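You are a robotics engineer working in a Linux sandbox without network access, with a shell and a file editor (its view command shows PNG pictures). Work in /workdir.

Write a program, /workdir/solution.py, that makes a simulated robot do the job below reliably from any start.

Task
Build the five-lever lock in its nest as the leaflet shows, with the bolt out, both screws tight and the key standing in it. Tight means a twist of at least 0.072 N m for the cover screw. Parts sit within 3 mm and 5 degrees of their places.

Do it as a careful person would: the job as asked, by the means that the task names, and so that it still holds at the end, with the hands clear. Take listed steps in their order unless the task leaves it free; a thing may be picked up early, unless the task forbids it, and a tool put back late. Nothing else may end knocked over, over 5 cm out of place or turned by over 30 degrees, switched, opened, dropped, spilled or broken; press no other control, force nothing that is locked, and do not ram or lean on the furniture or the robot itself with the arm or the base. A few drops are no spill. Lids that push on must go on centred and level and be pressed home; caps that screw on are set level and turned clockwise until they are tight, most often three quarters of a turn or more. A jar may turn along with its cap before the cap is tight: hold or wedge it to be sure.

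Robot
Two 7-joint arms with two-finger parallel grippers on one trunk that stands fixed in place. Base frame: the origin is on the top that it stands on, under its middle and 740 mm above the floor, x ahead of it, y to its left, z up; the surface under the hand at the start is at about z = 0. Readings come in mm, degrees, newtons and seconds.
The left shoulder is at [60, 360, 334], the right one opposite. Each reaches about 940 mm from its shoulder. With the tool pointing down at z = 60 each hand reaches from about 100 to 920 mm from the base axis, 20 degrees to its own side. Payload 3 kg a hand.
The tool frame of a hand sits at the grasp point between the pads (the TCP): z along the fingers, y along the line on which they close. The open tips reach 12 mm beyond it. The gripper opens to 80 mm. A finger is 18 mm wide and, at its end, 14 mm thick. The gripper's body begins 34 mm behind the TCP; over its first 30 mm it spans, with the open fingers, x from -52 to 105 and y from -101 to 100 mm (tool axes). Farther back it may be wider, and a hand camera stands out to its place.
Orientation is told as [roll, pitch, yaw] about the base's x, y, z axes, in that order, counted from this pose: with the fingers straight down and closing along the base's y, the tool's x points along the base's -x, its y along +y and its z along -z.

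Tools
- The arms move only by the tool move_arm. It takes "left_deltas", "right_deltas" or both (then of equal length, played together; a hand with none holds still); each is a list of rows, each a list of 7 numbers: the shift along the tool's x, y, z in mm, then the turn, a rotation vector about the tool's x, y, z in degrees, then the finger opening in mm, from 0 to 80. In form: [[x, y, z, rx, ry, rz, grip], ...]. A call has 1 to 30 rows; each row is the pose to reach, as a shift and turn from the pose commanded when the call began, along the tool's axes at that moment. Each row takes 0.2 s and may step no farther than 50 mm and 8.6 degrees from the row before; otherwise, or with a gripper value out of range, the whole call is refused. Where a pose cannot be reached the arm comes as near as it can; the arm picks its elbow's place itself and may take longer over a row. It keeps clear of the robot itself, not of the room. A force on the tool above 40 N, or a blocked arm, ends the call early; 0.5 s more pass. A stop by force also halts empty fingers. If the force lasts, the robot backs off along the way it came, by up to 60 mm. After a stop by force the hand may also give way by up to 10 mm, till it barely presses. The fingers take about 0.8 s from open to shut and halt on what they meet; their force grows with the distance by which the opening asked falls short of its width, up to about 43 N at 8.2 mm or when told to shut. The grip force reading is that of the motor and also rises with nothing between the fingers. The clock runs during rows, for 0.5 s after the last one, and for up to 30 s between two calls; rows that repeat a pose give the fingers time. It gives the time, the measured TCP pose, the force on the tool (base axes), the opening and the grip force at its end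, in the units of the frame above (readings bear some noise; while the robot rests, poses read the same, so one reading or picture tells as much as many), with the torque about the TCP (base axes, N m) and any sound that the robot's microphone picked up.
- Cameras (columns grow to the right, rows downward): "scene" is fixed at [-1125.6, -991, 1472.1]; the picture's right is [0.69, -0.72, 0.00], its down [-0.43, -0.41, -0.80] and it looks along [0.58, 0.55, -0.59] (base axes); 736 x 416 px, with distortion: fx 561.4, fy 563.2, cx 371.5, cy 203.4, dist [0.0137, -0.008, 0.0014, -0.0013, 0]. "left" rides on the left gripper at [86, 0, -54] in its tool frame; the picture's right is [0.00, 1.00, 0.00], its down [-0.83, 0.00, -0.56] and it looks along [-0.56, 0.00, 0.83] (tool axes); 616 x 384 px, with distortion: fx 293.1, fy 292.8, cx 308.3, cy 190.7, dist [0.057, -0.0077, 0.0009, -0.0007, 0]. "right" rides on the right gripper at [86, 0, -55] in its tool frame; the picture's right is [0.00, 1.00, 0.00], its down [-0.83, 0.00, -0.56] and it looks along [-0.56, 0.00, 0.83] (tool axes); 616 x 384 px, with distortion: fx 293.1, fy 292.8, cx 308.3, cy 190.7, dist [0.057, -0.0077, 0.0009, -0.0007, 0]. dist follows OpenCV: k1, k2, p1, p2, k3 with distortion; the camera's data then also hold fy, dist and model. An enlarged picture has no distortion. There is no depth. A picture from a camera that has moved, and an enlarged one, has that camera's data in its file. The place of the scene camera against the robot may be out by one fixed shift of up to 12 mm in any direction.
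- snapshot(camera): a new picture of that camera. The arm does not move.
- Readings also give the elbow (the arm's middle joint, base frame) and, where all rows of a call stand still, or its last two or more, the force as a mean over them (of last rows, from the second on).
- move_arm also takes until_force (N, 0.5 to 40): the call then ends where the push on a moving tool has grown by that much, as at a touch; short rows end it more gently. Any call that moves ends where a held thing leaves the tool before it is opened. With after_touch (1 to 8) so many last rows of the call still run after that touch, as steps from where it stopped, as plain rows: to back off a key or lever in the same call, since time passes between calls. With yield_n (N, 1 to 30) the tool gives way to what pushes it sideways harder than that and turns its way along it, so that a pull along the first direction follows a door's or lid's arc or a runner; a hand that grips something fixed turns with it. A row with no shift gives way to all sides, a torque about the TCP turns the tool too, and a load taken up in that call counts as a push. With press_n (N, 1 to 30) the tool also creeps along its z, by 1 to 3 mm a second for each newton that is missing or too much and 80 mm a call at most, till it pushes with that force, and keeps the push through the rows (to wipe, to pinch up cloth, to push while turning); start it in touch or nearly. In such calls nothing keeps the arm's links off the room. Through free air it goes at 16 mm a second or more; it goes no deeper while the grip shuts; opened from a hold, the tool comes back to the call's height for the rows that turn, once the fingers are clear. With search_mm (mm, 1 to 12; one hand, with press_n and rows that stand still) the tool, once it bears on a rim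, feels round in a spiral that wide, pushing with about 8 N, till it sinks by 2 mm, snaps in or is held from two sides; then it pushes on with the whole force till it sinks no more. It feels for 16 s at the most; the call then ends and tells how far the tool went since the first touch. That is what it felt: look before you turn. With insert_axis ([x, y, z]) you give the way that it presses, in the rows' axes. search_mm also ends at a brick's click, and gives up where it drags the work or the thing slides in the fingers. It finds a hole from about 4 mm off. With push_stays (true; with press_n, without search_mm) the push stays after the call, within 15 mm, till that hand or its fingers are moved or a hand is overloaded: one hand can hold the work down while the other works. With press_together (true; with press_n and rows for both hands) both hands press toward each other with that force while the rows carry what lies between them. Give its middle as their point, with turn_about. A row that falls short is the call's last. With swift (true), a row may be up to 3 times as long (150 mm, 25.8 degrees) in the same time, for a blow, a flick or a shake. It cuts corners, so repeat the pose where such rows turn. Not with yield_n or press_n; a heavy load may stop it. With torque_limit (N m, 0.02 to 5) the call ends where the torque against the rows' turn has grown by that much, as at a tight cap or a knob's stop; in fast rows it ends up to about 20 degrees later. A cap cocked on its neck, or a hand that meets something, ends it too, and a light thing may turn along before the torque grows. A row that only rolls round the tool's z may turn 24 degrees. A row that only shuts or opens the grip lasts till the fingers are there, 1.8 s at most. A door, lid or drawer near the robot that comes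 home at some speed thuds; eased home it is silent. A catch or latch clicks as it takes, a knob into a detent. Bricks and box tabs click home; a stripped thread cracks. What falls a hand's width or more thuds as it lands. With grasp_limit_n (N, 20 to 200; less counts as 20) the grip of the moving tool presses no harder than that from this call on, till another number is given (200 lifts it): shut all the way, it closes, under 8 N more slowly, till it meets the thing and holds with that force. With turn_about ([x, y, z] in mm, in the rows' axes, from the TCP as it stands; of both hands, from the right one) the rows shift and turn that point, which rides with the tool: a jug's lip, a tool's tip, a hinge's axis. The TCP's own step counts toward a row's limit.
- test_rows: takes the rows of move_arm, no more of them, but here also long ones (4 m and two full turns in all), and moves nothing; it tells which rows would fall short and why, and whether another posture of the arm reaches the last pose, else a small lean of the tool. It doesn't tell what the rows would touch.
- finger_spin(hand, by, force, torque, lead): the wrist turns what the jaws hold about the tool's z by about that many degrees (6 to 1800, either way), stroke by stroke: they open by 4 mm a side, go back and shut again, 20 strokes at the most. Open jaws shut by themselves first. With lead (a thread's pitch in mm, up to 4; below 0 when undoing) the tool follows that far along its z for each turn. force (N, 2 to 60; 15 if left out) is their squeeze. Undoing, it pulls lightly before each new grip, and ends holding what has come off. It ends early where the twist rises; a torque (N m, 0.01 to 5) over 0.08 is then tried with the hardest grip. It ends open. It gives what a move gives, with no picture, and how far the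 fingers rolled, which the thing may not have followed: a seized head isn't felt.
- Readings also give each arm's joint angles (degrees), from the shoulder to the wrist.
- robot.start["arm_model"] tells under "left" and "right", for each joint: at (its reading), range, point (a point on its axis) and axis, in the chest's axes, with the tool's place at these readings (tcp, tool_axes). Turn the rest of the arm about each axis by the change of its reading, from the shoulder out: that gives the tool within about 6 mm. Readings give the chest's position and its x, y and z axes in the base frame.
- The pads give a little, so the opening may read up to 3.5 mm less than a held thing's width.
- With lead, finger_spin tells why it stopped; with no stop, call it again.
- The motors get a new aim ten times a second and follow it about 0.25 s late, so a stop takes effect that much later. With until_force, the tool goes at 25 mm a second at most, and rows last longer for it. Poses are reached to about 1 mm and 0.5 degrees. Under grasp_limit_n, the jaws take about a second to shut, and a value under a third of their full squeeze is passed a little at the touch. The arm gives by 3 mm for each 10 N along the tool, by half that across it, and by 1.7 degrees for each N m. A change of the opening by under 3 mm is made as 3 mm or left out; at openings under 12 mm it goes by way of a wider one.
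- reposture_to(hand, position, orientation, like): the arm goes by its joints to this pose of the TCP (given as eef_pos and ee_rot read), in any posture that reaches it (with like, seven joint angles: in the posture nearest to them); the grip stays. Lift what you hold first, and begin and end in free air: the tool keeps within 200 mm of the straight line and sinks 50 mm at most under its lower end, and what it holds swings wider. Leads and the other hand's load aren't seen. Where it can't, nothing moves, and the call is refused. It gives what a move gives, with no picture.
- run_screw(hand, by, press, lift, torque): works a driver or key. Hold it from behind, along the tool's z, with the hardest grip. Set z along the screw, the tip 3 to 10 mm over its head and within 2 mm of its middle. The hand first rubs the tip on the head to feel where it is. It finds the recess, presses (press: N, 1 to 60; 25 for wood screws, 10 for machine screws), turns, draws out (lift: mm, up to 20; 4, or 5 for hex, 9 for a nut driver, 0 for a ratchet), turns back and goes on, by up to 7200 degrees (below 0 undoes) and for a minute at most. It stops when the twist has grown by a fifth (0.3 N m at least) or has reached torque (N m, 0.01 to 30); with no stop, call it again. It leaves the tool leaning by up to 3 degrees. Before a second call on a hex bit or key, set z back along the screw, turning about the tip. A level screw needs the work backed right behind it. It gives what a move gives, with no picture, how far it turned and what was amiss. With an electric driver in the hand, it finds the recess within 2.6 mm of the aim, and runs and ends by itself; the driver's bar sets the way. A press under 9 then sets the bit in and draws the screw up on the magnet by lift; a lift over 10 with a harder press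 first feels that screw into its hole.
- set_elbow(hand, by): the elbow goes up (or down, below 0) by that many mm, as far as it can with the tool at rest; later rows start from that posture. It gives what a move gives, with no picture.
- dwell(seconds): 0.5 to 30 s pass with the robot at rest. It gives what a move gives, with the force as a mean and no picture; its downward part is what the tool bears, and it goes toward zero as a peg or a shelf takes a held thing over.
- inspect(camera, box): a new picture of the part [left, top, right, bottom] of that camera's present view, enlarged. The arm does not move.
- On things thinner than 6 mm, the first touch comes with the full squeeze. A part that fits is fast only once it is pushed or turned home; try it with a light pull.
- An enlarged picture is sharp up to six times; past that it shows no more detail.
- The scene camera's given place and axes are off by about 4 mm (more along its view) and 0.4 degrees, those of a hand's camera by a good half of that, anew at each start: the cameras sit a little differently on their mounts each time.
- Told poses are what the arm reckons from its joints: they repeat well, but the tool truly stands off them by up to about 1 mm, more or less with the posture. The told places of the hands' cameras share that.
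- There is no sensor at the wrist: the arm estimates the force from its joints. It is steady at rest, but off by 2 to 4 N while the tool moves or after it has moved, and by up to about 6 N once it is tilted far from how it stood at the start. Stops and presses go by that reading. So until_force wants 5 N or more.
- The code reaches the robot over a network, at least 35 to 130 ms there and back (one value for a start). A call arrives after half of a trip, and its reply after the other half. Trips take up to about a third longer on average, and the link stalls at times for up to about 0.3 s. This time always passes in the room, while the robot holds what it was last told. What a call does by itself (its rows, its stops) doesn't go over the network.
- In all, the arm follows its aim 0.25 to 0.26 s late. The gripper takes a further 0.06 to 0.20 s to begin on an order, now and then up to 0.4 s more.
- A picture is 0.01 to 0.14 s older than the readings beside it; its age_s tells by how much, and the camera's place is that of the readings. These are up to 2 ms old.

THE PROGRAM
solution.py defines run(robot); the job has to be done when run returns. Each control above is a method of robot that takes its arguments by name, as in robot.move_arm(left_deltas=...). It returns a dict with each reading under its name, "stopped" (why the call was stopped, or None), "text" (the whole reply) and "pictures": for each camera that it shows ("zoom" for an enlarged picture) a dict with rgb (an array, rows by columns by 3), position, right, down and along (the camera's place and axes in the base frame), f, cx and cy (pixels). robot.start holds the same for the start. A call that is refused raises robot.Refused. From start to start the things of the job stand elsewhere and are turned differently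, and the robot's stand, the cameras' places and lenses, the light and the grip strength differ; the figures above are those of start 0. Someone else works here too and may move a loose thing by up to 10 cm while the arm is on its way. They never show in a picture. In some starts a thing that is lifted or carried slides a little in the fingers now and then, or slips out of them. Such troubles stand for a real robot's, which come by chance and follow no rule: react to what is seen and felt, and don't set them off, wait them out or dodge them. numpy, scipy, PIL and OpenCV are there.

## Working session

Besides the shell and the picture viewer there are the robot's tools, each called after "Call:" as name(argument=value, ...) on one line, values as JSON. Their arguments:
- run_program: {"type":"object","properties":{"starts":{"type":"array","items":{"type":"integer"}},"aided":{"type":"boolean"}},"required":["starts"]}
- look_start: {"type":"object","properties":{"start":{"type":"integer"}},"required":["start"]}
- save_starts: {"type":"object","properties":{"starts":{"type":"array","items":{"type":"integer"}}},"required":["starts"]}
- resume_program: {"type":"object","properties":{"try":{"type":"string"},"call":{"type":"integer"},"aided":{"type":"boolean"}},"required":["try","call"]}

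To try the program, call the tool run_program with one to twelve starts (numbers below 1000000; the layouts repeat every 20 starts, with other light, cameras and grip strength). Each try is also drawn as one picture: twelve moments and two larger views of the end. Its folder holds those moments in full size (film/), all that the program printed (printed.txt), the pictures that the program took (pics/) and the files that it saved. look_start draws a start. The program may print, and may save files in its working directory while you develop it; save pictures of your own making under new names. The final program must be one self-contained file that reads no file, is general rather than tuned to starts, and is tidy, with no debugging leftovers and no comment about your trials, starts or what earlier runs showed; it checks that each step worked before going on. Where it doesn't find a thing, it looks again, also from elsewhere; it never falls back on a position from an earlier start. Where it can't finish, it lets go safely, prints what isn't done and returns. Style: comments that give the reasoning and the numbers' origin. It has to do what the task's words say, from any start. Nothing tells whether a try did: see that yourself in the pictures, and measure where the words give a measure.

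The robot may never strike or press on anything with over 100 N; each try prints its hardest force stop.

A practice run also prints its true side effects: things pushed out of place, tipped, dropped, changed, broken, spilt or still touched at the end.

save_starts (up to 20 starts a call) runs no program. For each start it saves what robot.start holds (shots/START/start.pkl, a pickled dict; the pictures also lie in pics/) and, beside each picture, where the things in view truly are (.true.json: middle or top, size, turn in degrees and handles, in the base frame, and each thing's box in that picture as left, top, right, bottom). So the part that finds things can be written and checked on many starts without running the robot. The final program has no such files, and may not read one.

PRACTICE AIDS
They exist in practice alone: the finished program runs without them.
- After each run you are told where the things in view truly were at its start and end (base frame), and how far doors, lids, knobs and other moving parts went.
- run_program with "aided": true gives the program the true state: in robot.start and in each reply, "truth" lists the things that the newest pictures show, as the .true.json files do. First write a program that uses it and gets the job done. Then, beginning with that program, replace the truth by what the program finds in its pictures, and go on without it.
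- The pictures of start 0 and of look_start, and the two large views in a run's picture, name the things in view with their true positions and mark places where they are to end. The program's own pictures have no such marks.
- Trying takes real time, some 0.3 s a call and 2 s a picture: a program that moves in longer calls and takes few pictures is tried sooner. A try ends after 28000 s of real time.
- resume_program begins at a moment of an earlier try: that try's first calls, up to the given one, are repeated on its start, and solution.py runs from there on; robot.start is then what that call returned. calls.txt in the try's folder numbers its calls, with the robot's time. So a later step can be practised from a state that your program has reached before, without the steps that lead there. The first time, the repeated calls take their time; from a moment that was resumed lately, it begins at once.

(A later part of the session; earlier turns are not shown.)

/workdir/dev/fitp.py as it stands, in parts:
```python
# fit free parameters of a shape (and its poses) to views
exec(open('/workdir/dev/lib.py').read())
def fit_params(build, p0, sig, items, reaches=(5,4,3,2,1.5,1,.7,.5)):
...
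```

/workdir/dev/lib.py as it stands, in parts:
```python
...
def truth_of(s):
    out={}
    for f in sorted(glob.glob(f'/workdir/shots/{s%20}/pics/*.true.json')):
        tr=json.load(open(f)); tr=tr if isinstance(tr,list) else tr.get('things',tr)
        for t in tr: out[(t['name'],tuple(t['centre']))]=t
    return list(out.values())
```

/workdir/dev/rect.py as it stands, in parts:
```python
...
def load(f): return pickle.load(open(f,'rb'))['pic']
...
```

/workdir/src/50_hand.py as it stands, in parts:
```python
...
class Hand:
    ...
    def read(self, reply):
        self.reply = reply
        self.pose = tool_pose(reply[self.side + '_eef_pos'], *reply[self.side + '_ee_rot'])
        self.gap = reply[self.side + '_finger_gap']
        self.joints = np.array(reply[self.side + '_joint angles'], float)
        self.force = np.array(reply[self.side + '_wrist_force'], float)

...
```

```bash
cd /workdir; ls runs | tail -20; ls runs/037_start0 runs/037_start0/pics shots/0 shots/0/pics; cat dev/mont.py; python3 dev/mont.py /tmp/m.png 2 runs/037_start0/001_left_ahead.jpg runs/037_start0/002_right_ahead.jpg runs/037_start0/008_left_down.jpg runs/037_start0/003_right_down.jpg; cat dev/e10.py dev/e11.py dev/e12.py dev/e5.py dev/e4.py
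```

```text
027_start3
028_start3
029_start3
030_start3
031_start3
032_start3
033_start3
034_start3
035_start3
036_start3
037_start0
037_start1
037_start10
037_start2
037_start4
037_start5
037_start6
037_start7
037_start8
037_start9
runs/037_start0:
001_left_ahead.jpg
001_left_ahead.pkl
002_right_ahead.jpg
002_right_ahead.pkl
003_right_down.jpg
003_right_down.pkl
004_right_tile.jpg
004_right_tile.pkl
005_right_tile.jpg
005_right_tile.pkl
006_right_tile.jpg
006_right_tile.pkl
007_right_tile.jpg
007_right_tile.pkl
008_left_down.jpg
008_left_down.pkl
009_left_tile.jpg
009_left_tile.pkl
010_left_tile.jpg
010_left_tile.pkl
011_left_tile.jpg
011_left_tile.pkl
012_left_tile.jpg
012_left_tile.pkl
calls.txt
film
film.png
pics
printed.txt
solution.py

runs/037_start0/pics:
000_left.json
000_left.png
000_right.json
000_right.png
000_scene.json
000_scene.png
001_zoom.json
001_zoom.png
002_zoom.json
002_zoom.png
004_zoom.json
004_zoom.png
005_zoom.json
005_zoom.png
006_zoom.json
006_zoom.png
009_zoom.json
009_zoom.png
011_zoom.json
011_zoom.png
012_zoom.json
012_zoom.png
013_zoom.json
013_zoom.png
014_zoom.json
014_zoom.png
015_zoom.json
015_zoom.png
019_zoom.json
019_zoom.png
020_zoom.json
020_zoom.png
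021_zoom.json
021_zoom.png
022_zoom.json
022_zoom.png
023_zoom.json
023_zoom.png

shots/0:
pics
start.pkl

shots/0/pics:
000_left.json
000_left.png
000_left.true.json
000_right.json
000_right.png
000_right.true.json
000_scene.json
000_scene.png
000_scene.true.json
import sys, cv2, numpy as np
# usage: mont.py out cols [rot] files...
out, cols = sys.argv[1], int(sys.argv[2]); fs = sys.argv[3:]
rot = fs[0] == 'rot'
if rot: fs = fs[1:]
ims = [cv2.imread(f) for f in fs]
h = max(i.shape[0] for i in ims); w = max(i.shape[1] for i in ims)
rows = (len(ims) + cols - 1) // cols
W = np.zeros((rows * h, cols * w, 3), np.uint8)
for k, (i, f) in enumerate(zip(ims, fs)):
    if rot: i = np.ascontiguousarray(i[::-1, ::-1])
    cv2.putText(i, f.split('/')[-1][:-4], (4, 14), 0, 0.5, (0, 255, 255), 1)
    W[k // cols * h:k // cols * h + i.shape[0], k % cols * w:k % cols * w + i.shape[1]] = i
cv2.imwrite(out, W)

def rel(h, goal, held, tag):
    print(tag, 't', h.reply['time_s'], 'rel', to_six(inv(goal) @ h.pose @ held), 'F', h.force, 'gap', h.gap, h.reply['stopped'])
def run(robot):
    R = Hand(robot, 'right'); L = Hand(robot, 'left')
    for h in (L, R): h.calibrate()
    L.move(tool_pose((350, 400, 330)))
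    case = shift(303, 98, 0) @ turn(rz=-90)
    over(R, tool_pose((335, 98, 110)))
    case = spot(R, OPEN_CASE, case, 8, name='case')
    bolt = shift(382, -194, 0) @ turn(rz=-128)
    G = grasp(-53.5, 0, 3, 18, 180)
    over(R, raised(bolt @ G, 45), opening=50)
    bolt = spot(R, BOLT, bolt, 10, (-3, 0, 3), name='bolt')
    R.settle(bolt @ G, within=0.5)
    R.grip(0); show(R, 'grip')
    held = inv(R.pose) @ bolt
    R.move(raised(R.aim, 50), pace=15)
    held = in_hand(R, BOLT, held, 'lifted')
    goal = case @ shift(-14.9, 12, FLOOR)
    over(R, raised(goal @ inv(held), 30), z=80); show(R, 'above')
    held = in_hand(R, BOLT, held, 'above')
    view = R.look(apply(case, OPEN_CASE.points), 5)
    f = refine([view], OPEN_CASE, case, (1, 1, .5, .2, .2, .5), screens=[(BOLT, view.tool @ held)]); keep(view, 'case', [(OPEN_CASE, f.pose, (0, 255, 0), [(BOLT, view.tool @ held)])])
    print('case change', to_six(inv(case) @ f.pose), f.quality); case = f.pose
    goal = case @ shift(-14.9, 12, FLOOR)
    R.settle(raised(goal @ inv(held), 23.5), within=0.4); rel(R, goal, held, 'ready')
    R.move(raised(R.aim, -25), pace=2, until_force=6); rel(R, goal, held, 'touch')
    held = in_hand(R, BOLT, held, 'down')
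    R.grip(40); R.move(raised(R.aim, 50))
    view = R.look(apply(case, OPEN_CASE.points), 15)
    f = refine([view], BOLT, goal, (1, 1, 1, 1, 1, 1), screens=[(OPEN_CASE, case)]); keep(view, 'placed', [(BOLT, f.pose, (0, 255, 0), [(OPEN_CASE, case)])])
    print('bolt in case', to_six(inv(case) @ f.pose), f.quality)
    over(R, tool_pose((400, -250, 300)))
    save_state('bolt3', R=freeze(R), L=freeze(L), case=case, bolt=f.pose)

def rel(h, goal, held, tag):
    print(tag, 't', h.reply['time_s'], 'rel', to_six(inv(goal) @ h.pose @ held), 'F', h.force, 'gap', h.gap, h.reply['stopped'])
def run(robot):
    st = load_state('bolt3'); R = thaw(robot, st['R']); L = thaw(robot, st['L']); case = st['case']; bolt = st['bolt']
    inside = [(BOLT, inv(case) @ bolt)]
    for i, (name, y) in enumerate((('red', 298), ('green', 468), ('white', 241), ('blue', 413), ('black', 354))):
        shape = LEVERS[name]
        T = shift(333, y - 4, 12) 
        G = grasp(-47, 0, -0.6, 2, 0, 20)
        over(L, raised(T @ G, 30), z=80, opening=40)
        T = spot(L, shape, T, 10, (-6, -3, 0, 3, 6), name=name)
        L.settle(T @ G, within=0.5)
        L.grip(0); show(L, 'grip')
        held = inv(L.pose) @ T
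        L.move(raised(L.aim, 35), pace=15)
        held = in_hand(L, shape, held, 'lifted')
        goal = case @ shift(*PIVOT, FLOOR + 3 + 2 * i) @ turn(rz=1.5)
        over(L, raised(goal @ inv(held), 34 - goal[2, 3] + 2), z=60)
        held = in_hand(L, shape, held, 'above')
        view = L.look(apply(case, OPEN_CASE.points), 5)
        scr = [(shape, view.tool @ held)] + [(s, case @ P) for s, P in inside]
        f = refine([view], OPEN_CASE, case, (1, 1, .5, .2, .2, .5), screens=scr); keep(view, 'case', [(OPEN_CASE, f.pose, (0, 255, 0), scr)])
        print('case change', to_six(inv(case) @ f.pose), f.quality); case = f.pose
        goal = case @ shift(*PIVOT, FLOOR + 3 + 2 * i) @ turn(rz=1.5)
        L.settle(raised(goal @ inv(held), 32 - goal[2, 3]), within=0.5); rel(L, goal, held, 'ready')
        L.move(raised(L.aim, 2.5 - (32 - goal[2, 3])), pace=3, until_force=6); rel(L, goal, held, 'touch')
        held = in_hand(L, shape, held, 'down')
        L.grip(L.gap + 4); show(L, 'open'); L.move(raised(L.aim, 45), pace=15)
        view = L.look(apply(goal, shape.points), 8)
        f = refine([view], shape, goal, (1, 1, 1, 1, 1, 2), screens=[(OPEN_CASE, case)]); keep(view, 'placed', [(shape, f.pose, (0, 255, 0), [(OPEN_CASE, case)])])
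        print('==', name, 'in case', to_six(inv(case) @ f.pose), f.quality)
        inside.append((shape, inv(case) @ f.pose))
    over(L, tool_pose((350, 400, 330)))
    save_state('levers3', R=freeze(R), L=freeze(L), case=case, inside=[P for s, P in inside])

def rel(h, goal, held, tag):
    print(tag, 't', h.reply['time_s'], 'rel', to_six(inv(goal) @ h.pose @ held), 'F', h.force, 'gap', h.gap, str(h.reply['stopped'])[:40])
def recase(R, case, scr, shape=OPEN_CASE):
    view = R.look(apply(case, shape.points), 5)
    f = refine([view], shape, case, (1, 1, .5, .2, .2, .5), screens=scr); keep(view, 'case', [(shape, f.pose, (0, 255, 0), scr)])
    print('case change', to_six(inv(case) @ f.pose), f.quality); return f.pose
def run(robot):
    st = load_state('levers3'); R = thaw(robot, st['R']); L = thaw(robot, st['L']); case = st['case']
    inside = [(BOLT, case @ st['inside'][0]), (LEVERS['black'], case @ st['inside'][-1])]
    T = shift(324, -30, 0) @ turn(rz=-118)
    G = grasp(0, 0, 6.5, 18.5, 90)
    over(R, raised(T @ G, 30), z=80, opening=35)
    T = spot(R, CURTAIN, T, 10, (-6, -3, 0, 3, 6), name='curtain')
    R.settle(T @ G, within=0.5); R.grip(0); show(R, 'grip')
    held = inv(R.pose) @ T
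    R.move(raised(R.aim, 35), pace=15)
    held = in_hand(R, CURTAIN, held, 'lifted', about=held)
    goal = case @ shift(*KEYHOLE, FLOOR)
    over(R, raised(goal @ inv(held), 26), z=70)
    held = in_hand(R, CURTAIN, held, 'above', about=held)
    case = recase(R, case, inside + [(CURTAIN, R.pose @ held)]); goal = case @ shift(*KEYHOLE, FLOOR)
    R.settle(raised(goal @ inv(held), 5), within=0.35); rel(R, goal, held, 'ready')
    keep(R.look([goal[:3, 3]], 25), 'ready', [(CURTAIN, R.pose @ held), (OPEN_CASE, case)])
    R.move(raised(R.aim, -7), pace=1.5, until_force=6); rel(R, goal, held, 'touch')
    held = in_hand(R, CURTAIN, held, 'down', about=held)
    R.grip(R.gap + 5); R.move(raised(R.aim, 45), pace=15)
    view = R.look(apply(goal, CURTAIN.points), 12)
    f = refine([view], CURTAIN, goal, (1, 1, 1, 1, 1, 2), screens=[(OPEN_CASE, case)]); keep(view, 'placed', [(CURTAIN, f.pose, (0, 255, 0), [(OPEN_CASE, case)])])
    print('== curtain in case', to_six(inv(case) @ f.pose), f.quality)
    cover = shift(172, -69, 0) @ turn(rz=-131)
    G = grasp(1, -23, 3.6, 14.3, 90)
    over(R, raised(cover @ G, 25), opening=40, z=90)
    cover = spot(R, COVER, cover, 10, (-3, 0, 3), name='cover')
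    R.settle(cover @ G, within=0.6); R.grip(0)
    held = inv(R.pose) @ cover
    R.move(raised(R.aim, 40), pace=15)
    held = in_hand(R, COVER, held, 'lifted')
    goal = case @ shift(z=BOSS_TOP)
    over(R, raised(goal @ inv(held), 25), z=80)
    held = in_hand(R, COVER, held, 'above')
    case = recase(R, case, [(COVER, R.pose @ held)], CLOSED_CASE); goal = case @ shift(z=BOSS_TOP)
    R.settle(raised(goal @ inv(held), 5), within=0.4); rel(R, goal, held, 'ready')
    R.move(raised(R.aim, -7), pace=1.5, until_force=6); rel(R, goal, held, 'touch')
    R.grip(35); R.move(raised(R.aim, 40))
    view = R.look(apply(goal, COVER.points), 8)
    f = refine([view], COVER, goal, (1, 1, 1, 1, 1, 1), screens=[(CLOSED_CASE, case)]); keep(view, 'placed', [(COVER, f.pose, (0, 255, 0), [(CLOSED_CASE, case)])])
    print('== cover in case', to_six(inv(case) @ f.pose), f.quality); cover = f.pose
    T = shift(270, -273, 3) @ turn(rz=-90)
    G = grasp(0, 0, 56, 76, 90)
    over(R, raised(T @ G @ turn(rz=40), 35), opening=40, z=130)
    T = spot(R, KEY, T, 10, (-3, 0, 3), name='key')
    R.move(raised(T @ G, 30)); T = spot(R, KEY, T, 3, (0,), name='key')
    R.settle(T @ G, within=0.4); R.grip(0); show(R, 'grip')
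    held = inv(R.pose) @ T
    R.move(raised(R.aim, 50), pace=10); show(R, 'up')
    held = in_hand(R, KEY, held, 'lifted')
    keep(R.look([apply(R.pose @ held, (0, -4, 8))], 15), 'bit', [(KEY, R.pose @ held)])
    save_state('key3', R=freeze(R), L=freeze(L), case=case, cover=cover, held=held)
    L.move(tool_pose((350, 150, 250), pitch=0, yaw=-45), tool_pose((300, -80, 150), pitch=-15, yaw=-90))
    keep(L.look([apply(R.pose @ held, (0, -4, 12))], 15), 'bitL', [(KEY, R.pose @ held)])
    L.move(tool_pose((350, 400, 330)))

def run(robot):
    st = load_state('screw3'); R = thaw(robot, st['R']); L = thaw(robot, st['L']); case = st['case']; held = st['held']
    a = held[:3, 2]; pitch = -math.degrees(math.atan2(-a[0], -a[2])); print('pitch', pitch)
    def tool_for(tip, yaw=0):
        O = tool_pose((0, 0, 0), pitch=pitch, yaw=yaw)
        return frame(tip - apply(O @ held, (0, 0, -12))) @ O
    cover = case @ shift(z=BOSS_TOP)
    hole = apply(cover, (47, 31, 2.4))
    over(R, tool_for(hole + (0, 0, 35)), z=110); show(R, 'above')
    view = R.look(apply(cover, COVER.points), 5)
    f = refine([view], COVER, cover, (1, 1, .5, .3, .3, .5), screens=[(SCREW, view.tool @ held)]); keep(view, 'cover', [(COVER, f.pose)])
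    print('cover in case', to_six(inv(case) @ f.pose), f.quality); cover = f.pose
    hole = apply(cover, (47, 31, 2.4))
    R.settle(tool_for(hole + (0, 0, 2.5)), within=0.4); show(R, 'above')
    view = R.look([hole], 14); keep(view, 'hole', [(COVER, cover), (SCREW, view.tool @ held, (0, 0, 255))])
    print('tip', apply(inv(cover) @ R.pose @ held, (0, 0, -12)))
    R.move(raised(R.aim, -9), pace=1.5, until_force=5); show(R, 'in')
    print('tip', apply(inv(cover) @ R.pose @ held, (0, 0, -12)))
    view = R.look([hole], 14); keep(view, 'hole', [(COVER, cover), (SCREW, view.tool @ held, (0, 0, 255))])
    R.grip(18); show(R, 'open')
    view = R.look([hole], 14); keep(view, 'released', [])
    R.move(raised(R.aim, 25), pace=8)
    R.move(tool_pose(hole + (0, 0, 40)))
    view = R.look([hole + (0, 0, 5)], 14)
    S = frame(hole + (0, 0, 8))
    f = find_lying(view, SCREW, [S], 3, spread=(1, 1, 1.5, 4, 4, .1)); keep(view, 'standing', [(SCREW, f.pose)])
    print('screw', to_six(inv(cover) @ f.pose), lean(f.pose), f.quality)
    save_state('stand3', R=freeze(R), L=freeze(L), case=case, cover=cover, S=f.pose)

def run(robot):
    st = load_state('cover3'); R = thaw(robot, st['R']); L = thaw(robot, st['L']); case = st['case']
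    lying = shift(292, -64, 4.5) @ turn(ry=77)
    over(R, tool_pose((310, -64, 70)))
    view = R.look([lying[:3, 3]], 22)
    fit = find_lying(view, SCREW, spun(lying, range(0, 360, 8)), 8, keep=8)
    print(to_six(fit.pose), fit.quality); keep(view, 'screw', [(SCREW, fit.pose)])
    S = fit.pose
    def grasp_of(S):
        z = S[:3, 2]; yaw = math.degrees(math.atan2(z[1], z[0]))
        return frame(apply(S, (0, 0, 1.5))) @ tool_pose((0, 0, 0), pitch=50, yaw=yaw) @ shift(5.8, 0, -8.8), yaw
    G, yaw = grasp_of(S); print('yaw', yaw)
    print(extra(robot.test_rows(right_deltas=R.rows([raised(G, 60), G], 80))))
    over(R, raised(G, 20), z=100, opening=22); show(R, 'hover')
    S = spot(R, SCREW, S, 3, name='screw', margin=8)
    G, yaw = grasp_of(S)
    R.settle(raised(G, 4), within=0.4); R.move(raised(R.aim, -4), pace=2); show(R, 'down')
    held = inv(R.pose) @ S; print('head in tool', apply(held, (0, 0, 1.5)), 'axis', held[:3, 2])
    R.grip(0, grasp_limit_n=20); show(R, 'grip')
    held = in_hand(R, SCREW, held, 'gripped', (1, 1, 1, 4, 4, 4), about=held); print('head in tool', apply(held, (0, 0, 1.5)), 'axis', held[:3, 2])
    R.move(raised(R.aim, 40), pace=15); show(R, 'up')
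    held = in_hand(R, SCREW, held, 'lifted', (1, 1, 1, 4, 4, 4), about=held); print('head in tool', apply(held, (0, 0, 1.5)), 'axis', held[:3, 2])
    save_state('screw3', R=freeze(R), L=freeze(L), case=case, held=held)
```

View /tmp/m.png

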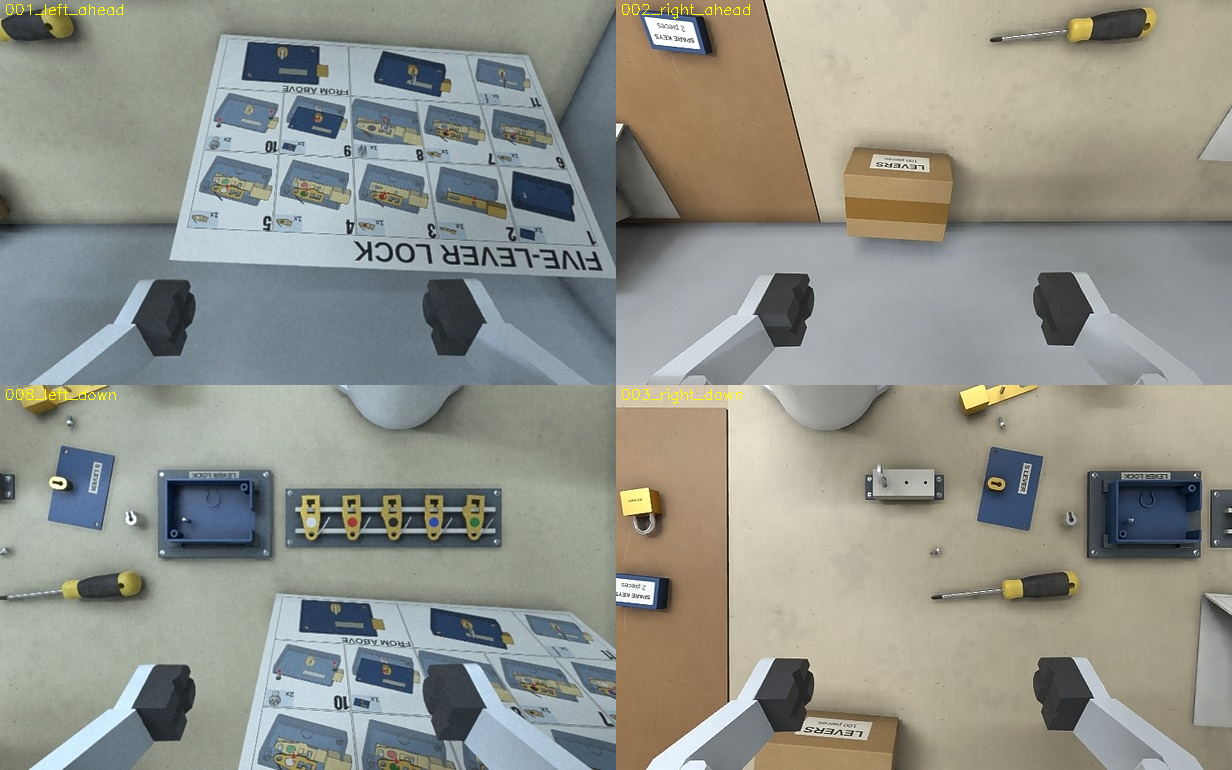

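View /workdir/start0/pics/000_scene.png

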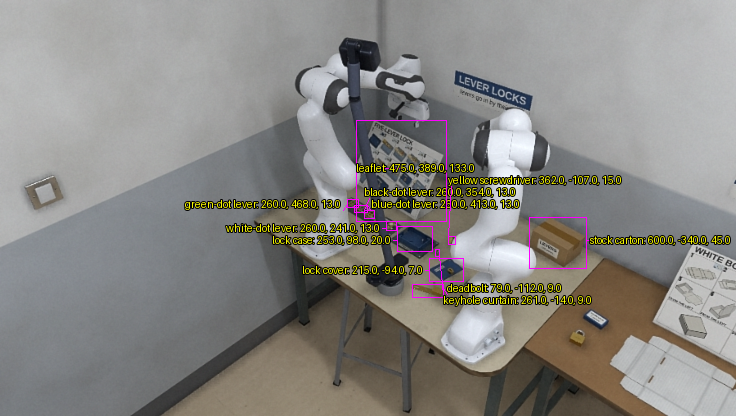

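```bash
cd /workdir; cat > /tmp/t.py <<'E'
exec(open('dev/lib.py').read())
print(truth_of(0)[0])
for s in range(20):
    tr=truth_of(s)
    print(s, '; '.join('%s %s %s'%(t['name'].replace('-dot lever','').replace('keyhole ','').replace('lock ','').replace('yellow screw','').replace('stock ','').replace('dead',''), [round(v) for v in t['centre'][:2]], round(t.get('turn',t.get('yaw',0)) or 0)) for t in tr if 'lever' not in t['name'] and 'carton' not in t['name']))
E
python3 /tmp/t.py; tail -30 runs/037_start0/printed.txt; python3 -c "
import pickle;d=pickle.load(open('shots/0/start.pkl','rb'));print(d.keys());print(d['arm_model'])"
```

```text
{'name': 'deadbolt', 'centre': [79.0, -112.0, 9.0], 'size': [114.0, 26.0, 18.0], 'yaw': 110.0, 'tilt': 0, 'foot_top_z': [0.0, 18.0], 'box': [412, 284, 443, 297]}
0 bolt [79, -112] 110; curtain [261, -14] -76; cover [215, -94] -11; leaflet [475, 389] -94; driver [362, -107] -83; case [253, 98] -90
1 bolt [372, -292] -58; curtain [164, 197] 74; cover [57, -175] 55; leaflet [552, 240] -91; driver [446, -92] -91; case [303, 98] -90
2 bolt [373, -437] -35; curtain [220, 99] 173; cover [297, -149] -41; cover screw [274, -400] 85; cover screw [379, -331] 82; leaflet [581, 299] -98; driver [483, -166] -53; case [303, 48] -90
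3 bolt [382, -194] -128; curtain [323, -31] -118; cover [172, -69] -131; cover screw [205, 99] -148; cover screw [292, -64] 162; leaflet [536, 337] -87; driver [577, -5] -90; case [303, 98] -90
4 bolt [143, -145] 130; curtain [242, -149] 49; cover [415, -338] 59; leaflet [607, 198] -85; driver [448, -125] -89; case [303, 48] -90
5 bolt [126, -65] -125; curtain [167, 40] -86; cover [157, -224] 116; cover screw [410, -23] -56; cover screw [407, -221] -128; leaflet [594, 219] -87; driver [558, -124] -103; case [303, -2] -90
6 bolt [421, 88] -145; curtain [148, -11] 159; cover [289, -139] -173; leaflet [606, 210] -85; driver [466, -147] -93; case [303, 48] -90
7 bolt [225, -330] -83; curtain [430, 46] -55; cover [167, -102] -93; cover screw [291, -11] -58; cover screw [406, -89] 145; leaflet [604, 352] -83; driver [514, 9] -71; case [303, 148] -90
8 bolt [146, 143] -97; curtain [149, -211] 133; cover [363, -160] -90; driver [531, -87] -78; leaflet [522, 310] -75; case [303, 98] -90
9 bolt [60, -202] -178; curtain [415, 72] -64; cover [130, 31] 139; leaflet [581, 359] -90; driver [515, 3] -77; case [303, 148] -90
10 bolt [75, -178] 107; curtain [164, 49] -102; cover [346, -204] -86; leaflet [533, 289] -85; driver [470, -127] -114; case [303, -2] -90
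11 bolt [173, -182] 173; curtain [366, -167] -171; cover [439, -315] 174; leaflet [489, 193] -83; driver [456, -150] -99; case [303, 48] -90
12 bolt [333, -145] 158; curtain [82, -143] -119; cover [373, -266] -106; leaflet [545, 307] -76; driver [481, -116] -84; case [303, 98] -90
13 bolt [256, -80] -105; curtain [202, 200] -86; cover [380, -62] -81; driver [544, -65] -66; leaflet [509, 328] -88; case [303, 98] -90
14 bolt [152, -236] 119; curtain [362, -413] -5; cover [386, -277] -92; cover screw [343, -220] -162; cover screw [412, -211] 146; leaflet [597, 225] -85; driver [527, -146] -99; case [303, 48] -90
15 bolt [193, -95] 15; curtain [399, 290] 115; cover [370, -61] -102; cover screw [171, -18] -7; leaflet [599, 327] -97; driver [528, -34] -88
16 bolt [151, -233] -26; curtain [134, -56] 47; cover [358, -234] -61; leaflet [576, 303] -106; driver [511, -82] -69; case [303, 48] -90
17 bolt [98, -94] 158; curtain [404, -70] -91; cover [339, -337] -78; leaflet [594, 120] -98; driver [461, -238] -97
18 bolt [174, -70] 2; curtain [283, -67] -18; cover [262, -165] 89; cover screw [187, 39] 55; leaflet [546, 275] -76; driver [508, -106] -82; case [303, 48] -90
19 bolt [151, -52] -168; curtain [393, -121] -17; cover [302, -130] 70; leaflet [563, 204] -86; driver [510, -170] -98; case [303, 48] -90
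dict_keys(['stopped', 'text', 'time_s', 'left_eef_pos', 'left_ee_rot', 'left_wrist_force', 'left_ft_torque', 'left_finger_gap', 'left_grasp_force', 'left_joint angles', 'left_elbow', 'right_eef_pos', 'right_ee_rot', 'right_wrist_force', 'right_ft_torque', 'right_finger_gap', 'right_grasp_force', 'right_joint angles', 'right_elbow', 'chest position', 'chest axes', 'pictures', 'arm_model'])
{'left': {'at': [-0.22, -17.37, -0.94, 133.94, -0.3, 63.4, -1.03], 'range': [[-164.0, 164.0], [-99.0, 99.0], [-164.0, 164.0], [6.0, 174.0], [-164.0, 164.0], [-33.0, 179.0], [-209.0, 119.0]], 'point': [[60.0, 360.0, 0.0], [60.0, 360.0, 0.0], [-34.4, 359.6, 301.6], [44.4, 361.3, 326.3], [424.6, 368.2, 228.3], [424.6, 368.2, 228.3], [512.7, 369.7, 121.3]], 'axis': [[0.0, 0.0, -1.0], [-0.0039, 1.0, 0.0], [0.2986, 0.0012, -0.9544], [-0.0195, 0.9998, -0.0049], [-0.8943, -0.0153, 0.4473], [-0.0172, 0.9999, -0.0002], [-0.0006, 0.0002, 1.0]], 'slides': [False, False, False, False, False, False, False], 'tcp': [512.8, 369.7, 21.3], 'tool_axes': [[-1.0, 0.0009, -0.0006], [0.0009, 1.0, -0.0002], [0.0006, -0.0002, -1.0]]}, 'right': {'at': [23.83, 5.73, 4.6, 121.0, -0.57, 53.3, 28.73], 'range': [[-164.0, 164.0], [-99.0, 99.0], [-164.0, 164.0], [6.0, 174.0], [-164.0, 164.0], [-33.0, 179.0], [-209.0, 119.0]], 'point': [[60.0, -360.0, 0.0], [60.0, -360.0, 0.0], [88.9, -347.2, 314.5], [161.0, -308.1, 306.2], [474.6, -137.1, 142.8], [474.6, -137.1, 142.8], [551.7, -94.7, 35.8]], 'axis': [[0.0, 0.0, 1.0], [-0.4041, 0.9147, 0.0], [0.0914, 0.0404, 0.995], [-0.4758, 0.8795, 0.008], [0.7028, 0.3856, -0.5978], [-0.481, 0.8767, 0.0001], [-0.0002, -0.0001, -1.0]], 'slides': [False, False, False, False, False, False, False], 'tcp': [551.7, -94.7, -64.2], 'tool_axes': [[-1.0, -0.0004, 0.0002], [-0.0004, 1.0, -0.0001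], [-0.0002, -0.0001, -1.0]]}}
```

```bash
cd /workdir; cat dev/e6.py; sed -n 1,60p runs/017_start3/printed.txt | cut -c1-420 | tail -14; grep -l "finger_spin" runs/*/calls.txt; tail -16 runs/017_start3/calls.txt | cut -c1-200; cat runs/037_start0/pics/005_zoom.json; echo; cat runs/037_start0/pics/012_zoom.json
```

```text
def run(robot):
    st = load_state('stand3'); R = thaw(robot, st['R']); L = thaw(robot, st['L']); case = st['case']; cover = st['cover']
    R.read(robot.dwell(seconds=0.5)); R.aim = R.pose
    R.move(raised(R.aim, 80), opening=80)
    for k, (p, pitch, yaw) in enumerate((((620, -5, 110), 20, 0), ((620, 50, 70), 20, 0), ((620, -80, 50), 20, 0), ((560, 50, 70), 0, 0), ((577, 130, 70), 0, -90), ((560, -100, 40), 0, 0))):
        over(R, tool_pose(p, pitch=pitch, yaw=yaw), z=110)
        pts = [[(577, -110, 5), (577, 100, 15)], [(560, -5, 15), (595, 100, 15)], [(577, -110, 3), (577, -75, 3)], [(560, -5, 15), (595, 100, 15)], [(560, 60, 0), (595, 100, 30)], [(577, -110, 3), (577, -85, 3)]][k]
        keep(R.look(pts, 8), 'driver')
head [-0.   -0.18  5.09] 0.7321934672613365 0.84689087
spun t 185.8 pos [334.8  50.8  49.1] miss [0. 0. 0.] ang 0.00 F [-0.8 -1.1  0. ] gap 15.5 0.0 q [ 61  24  -4 137   5  20  55] None ['fingers rolled: 900.0', 'strokes: 6']
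[0.14, -0.06, -0.08]
head [ 0.03 -0.16  3.35] 0.3262585351927531 0.81517893
spun t 244.1 pos [333.8  50.8  46.9] miss [0. 0. 0.] ang 0.00 F [-0.7 -0.2 -0.2] gap 14.6 0.0 q [ 62  24  -5 136   6  21  56] None ['fingers rolled: 900.0', 'strokes: 6']
[0.09, -0.08, 0.06]
head [ 0.01 -0.04  1.58] 0.8529332389138752 0.8469429
spun t 292.2 pos [335.   51.   46.3] miss [0. 0. 0.] ang 0.00 F [-2.1  0.6 -1.2] gap 14.6 0.1 q [ 63  24  -6 136   7  22  54] the twist at the wrist rose to the torque asked for ['fingers rolled: 506.0', 'strokes: 5', 'stopped: the twist at the wrist rose to the torque asked for']
[-0.03, -0.28, -0.05]
head [ 0.02 -0.03  0.47] 1.144433806460045 0.8342282
spun t 359.0 pos [335.2  51.3  46.1] miss [0. 0. 0.] ang 0.00 F [-1.9 -0.2  0.5] gap 14.8 0.0 q [ 42  25  12 135 -12  23  19] None ['fingers rolled: 673.0', 'strokes: 8']
[0.06, -0.25, -0.02]
head [0.06 0.01 0.64] 0.3706382600279648 0.81803113
head [-0.03  0.07  0.88] 1.5789921296209244 0.8734803
runs/017_start3/calls.txt
runs/018_start3/calls.txt
runs/019_start3/calls.txt
runs/020_start3/calls.txt
runs/021_start3/calls.txt
runs/022_start3/calls.txt
runs/023_start3/calls.txt
runs/026_start3/calls.txt
runs/027_start3/calls.txt
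runs/028_start3/calls.txt
runs/029_start3/calls.txt
runs/030_start3/calls.txt
runs/031_start3/calls.txt
runs/032_start3/calls.txt
runs/033_start3/calls.txt
94 125.7 s inspect
95 125.7 s inspect
96 126.9 s move_arm
97 127.7 s move_arm
98 127.7 s inspect
99 128.9 s move_arm
100 185.8 s finger_spin
101 185.8 s inspect
102 244.1 s finger_spin
103 244.2 s inspect
104 292.2 s finger_spin
105 292.3 s inspect
106 359.0 s finger_spin
107 359.0 s inspect
108 359.8 s move_arm
109 359.9 s inspect
{"position": [466.2, -95.3, 324.3], "right": [0.0004, 1.0, 0.0001], "down": [0.827, -0.0004, 0.5622], "along": [0.5622, -0.0002, -0.827], "f": 880.1, "cx": 716.3, "cy": -139.6, "age_s": 0.031}
{"position": [339.0, -221.4, 433.1], "right": [-0.0018, 1.0, 0.0008], "down": [1.0, 0.0018, 0.0059], "along": [0.0059, 0.0008, -1.0], "f": 599.2, "cx": 569.3, "cy": 382.3, "age_s": 0.043}
```

```bash
cd /workdir; cat dev/e8.py dev/e9.py | head -40; grep -h "finger_spin" runs/0{18,19,20,21,22,23,24,25,26,27,28,29}_start3/calls.txt | cut -c1-250 | sort | uniq -c | sort -rn | head; grep -h -i "roll" runs/0*/printed.txt | cut -c1-600 | sed 's/.*None//' | sort | uniq -c | sort -rn | head -8
```

```text
def run(robot):
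    st = load_state('stand3'); R = thaw(robot, st['R']); L = thaw(robot, st['L']); case = st['case']; cover = st['cover']
    R.read(robot.dwell(seconds=0.5)); R.aim = R.pose
    hl = get_driver(robot, R, L)
    hole = apply(cover, (47, 31, 2.4)); print('hole', hole)
    def tool_for(tip, yaw):
        O = tool_pose((0, 0, 0), yaw=yaw)
        return frame(tip - apply(O, hl[:3, 3])) @ O
    T = tool_for(hole + (0, 0, 30), 45)
    L.move(T); L.settle(T); show(L, 'above')
    hl = in_hand(L, DRIVER, hl, 'axial', (1, 1, 1, 2, 2, .1)); print('tip in left', hl[:3, 3], hl[:3, 2])
    print(truth(robot, L, 'screw'))
    save_state('tight3', R=freeze(R), L=freeze(L), case=case, cover=cover, hl=hl)

def run(robot):
    st = load_state('tight3'); L = thaw(robot, st['L'])
    L.read(robot.dwell(seconds=0.5)); L.aim = L.pose
    out = []
    def step(a):
        L.play([L.aim @ turn(rz=a / 2), L.aim @ turn(rz=a)], press_n=12)
        L.aim[2, 3] = L.pose[2, 3]
        y = [t['yaw'] for t in truth(robot, L, 'cover screw') if t['centre'][2] > 20]
        out.append((a, (y[0] if y else np.nan) % 360, L.reply['left_ft_torque'][2]))
        if extra(L.reply)[1:]: print(extra(L.reply))
    for i in range(17): step(-10)
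    for i in range(40): step(5)
    for a in (-10, 5): print(' '.join('%d:%.2f' % o[1:] for o in out if o[0] == a))
    pickle.dump(out, open('law.pkl', 'wb'))
     10 106 359.0 s finger_spin
     10 104 292.2 s finger_spin
     10 102 244.1 s finger_spin
     10 100 185.8 s finger_spin
      1 133 544.5 s finger_spin
      1 131 527.3 s finger_spin
      1 129 509.5 s finger_spin
      1 127 491.4 s finger_spin
      1 125 472.1 s finger_spin
      1 123 453.2 s finger_spin
      2  ['fingers rolled: 900.0', 'strokes: 6']
      1 spun t 292.2 pos [335.   51.   46.3] miss [0. 0. 0.] ang 0.00 F [-2.1  0.6 -1.2] gap 14.6 0.1 q [ 63  24  -6 136   7  22  54] the twist at the wrist rose to the torque asked for ['fingers rolled: 506.0', 'strokes: 5', 'stopped: the twist at the wrist rose to the torque asked for']
      1 0.3 dt 15.9 46.0 ['fingers rolled: 150.0', 'strokes: 2']
      1 0.2 dt 16.4 46.5 ['fingers rolled: 150.0', 'strokes: 2']
      1 0.17 dt 16.7 45.9 ['fingers rolled: 150.0', 'strokes: 2']
      1 0.14 dt 18.0 45.8 ['fingers rolled: 150.0', 'strokes: 2']
      1 0.12 dt 17.4 45.7 ['fingers rolled: 150.0', 'strokes: 2']
      1 0.1 dt 26.6 45.8 ['fingers rolled: 105.0', 'strokes: 3', 'stopped: the twist at the wrist rose to the torque asked for']
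```

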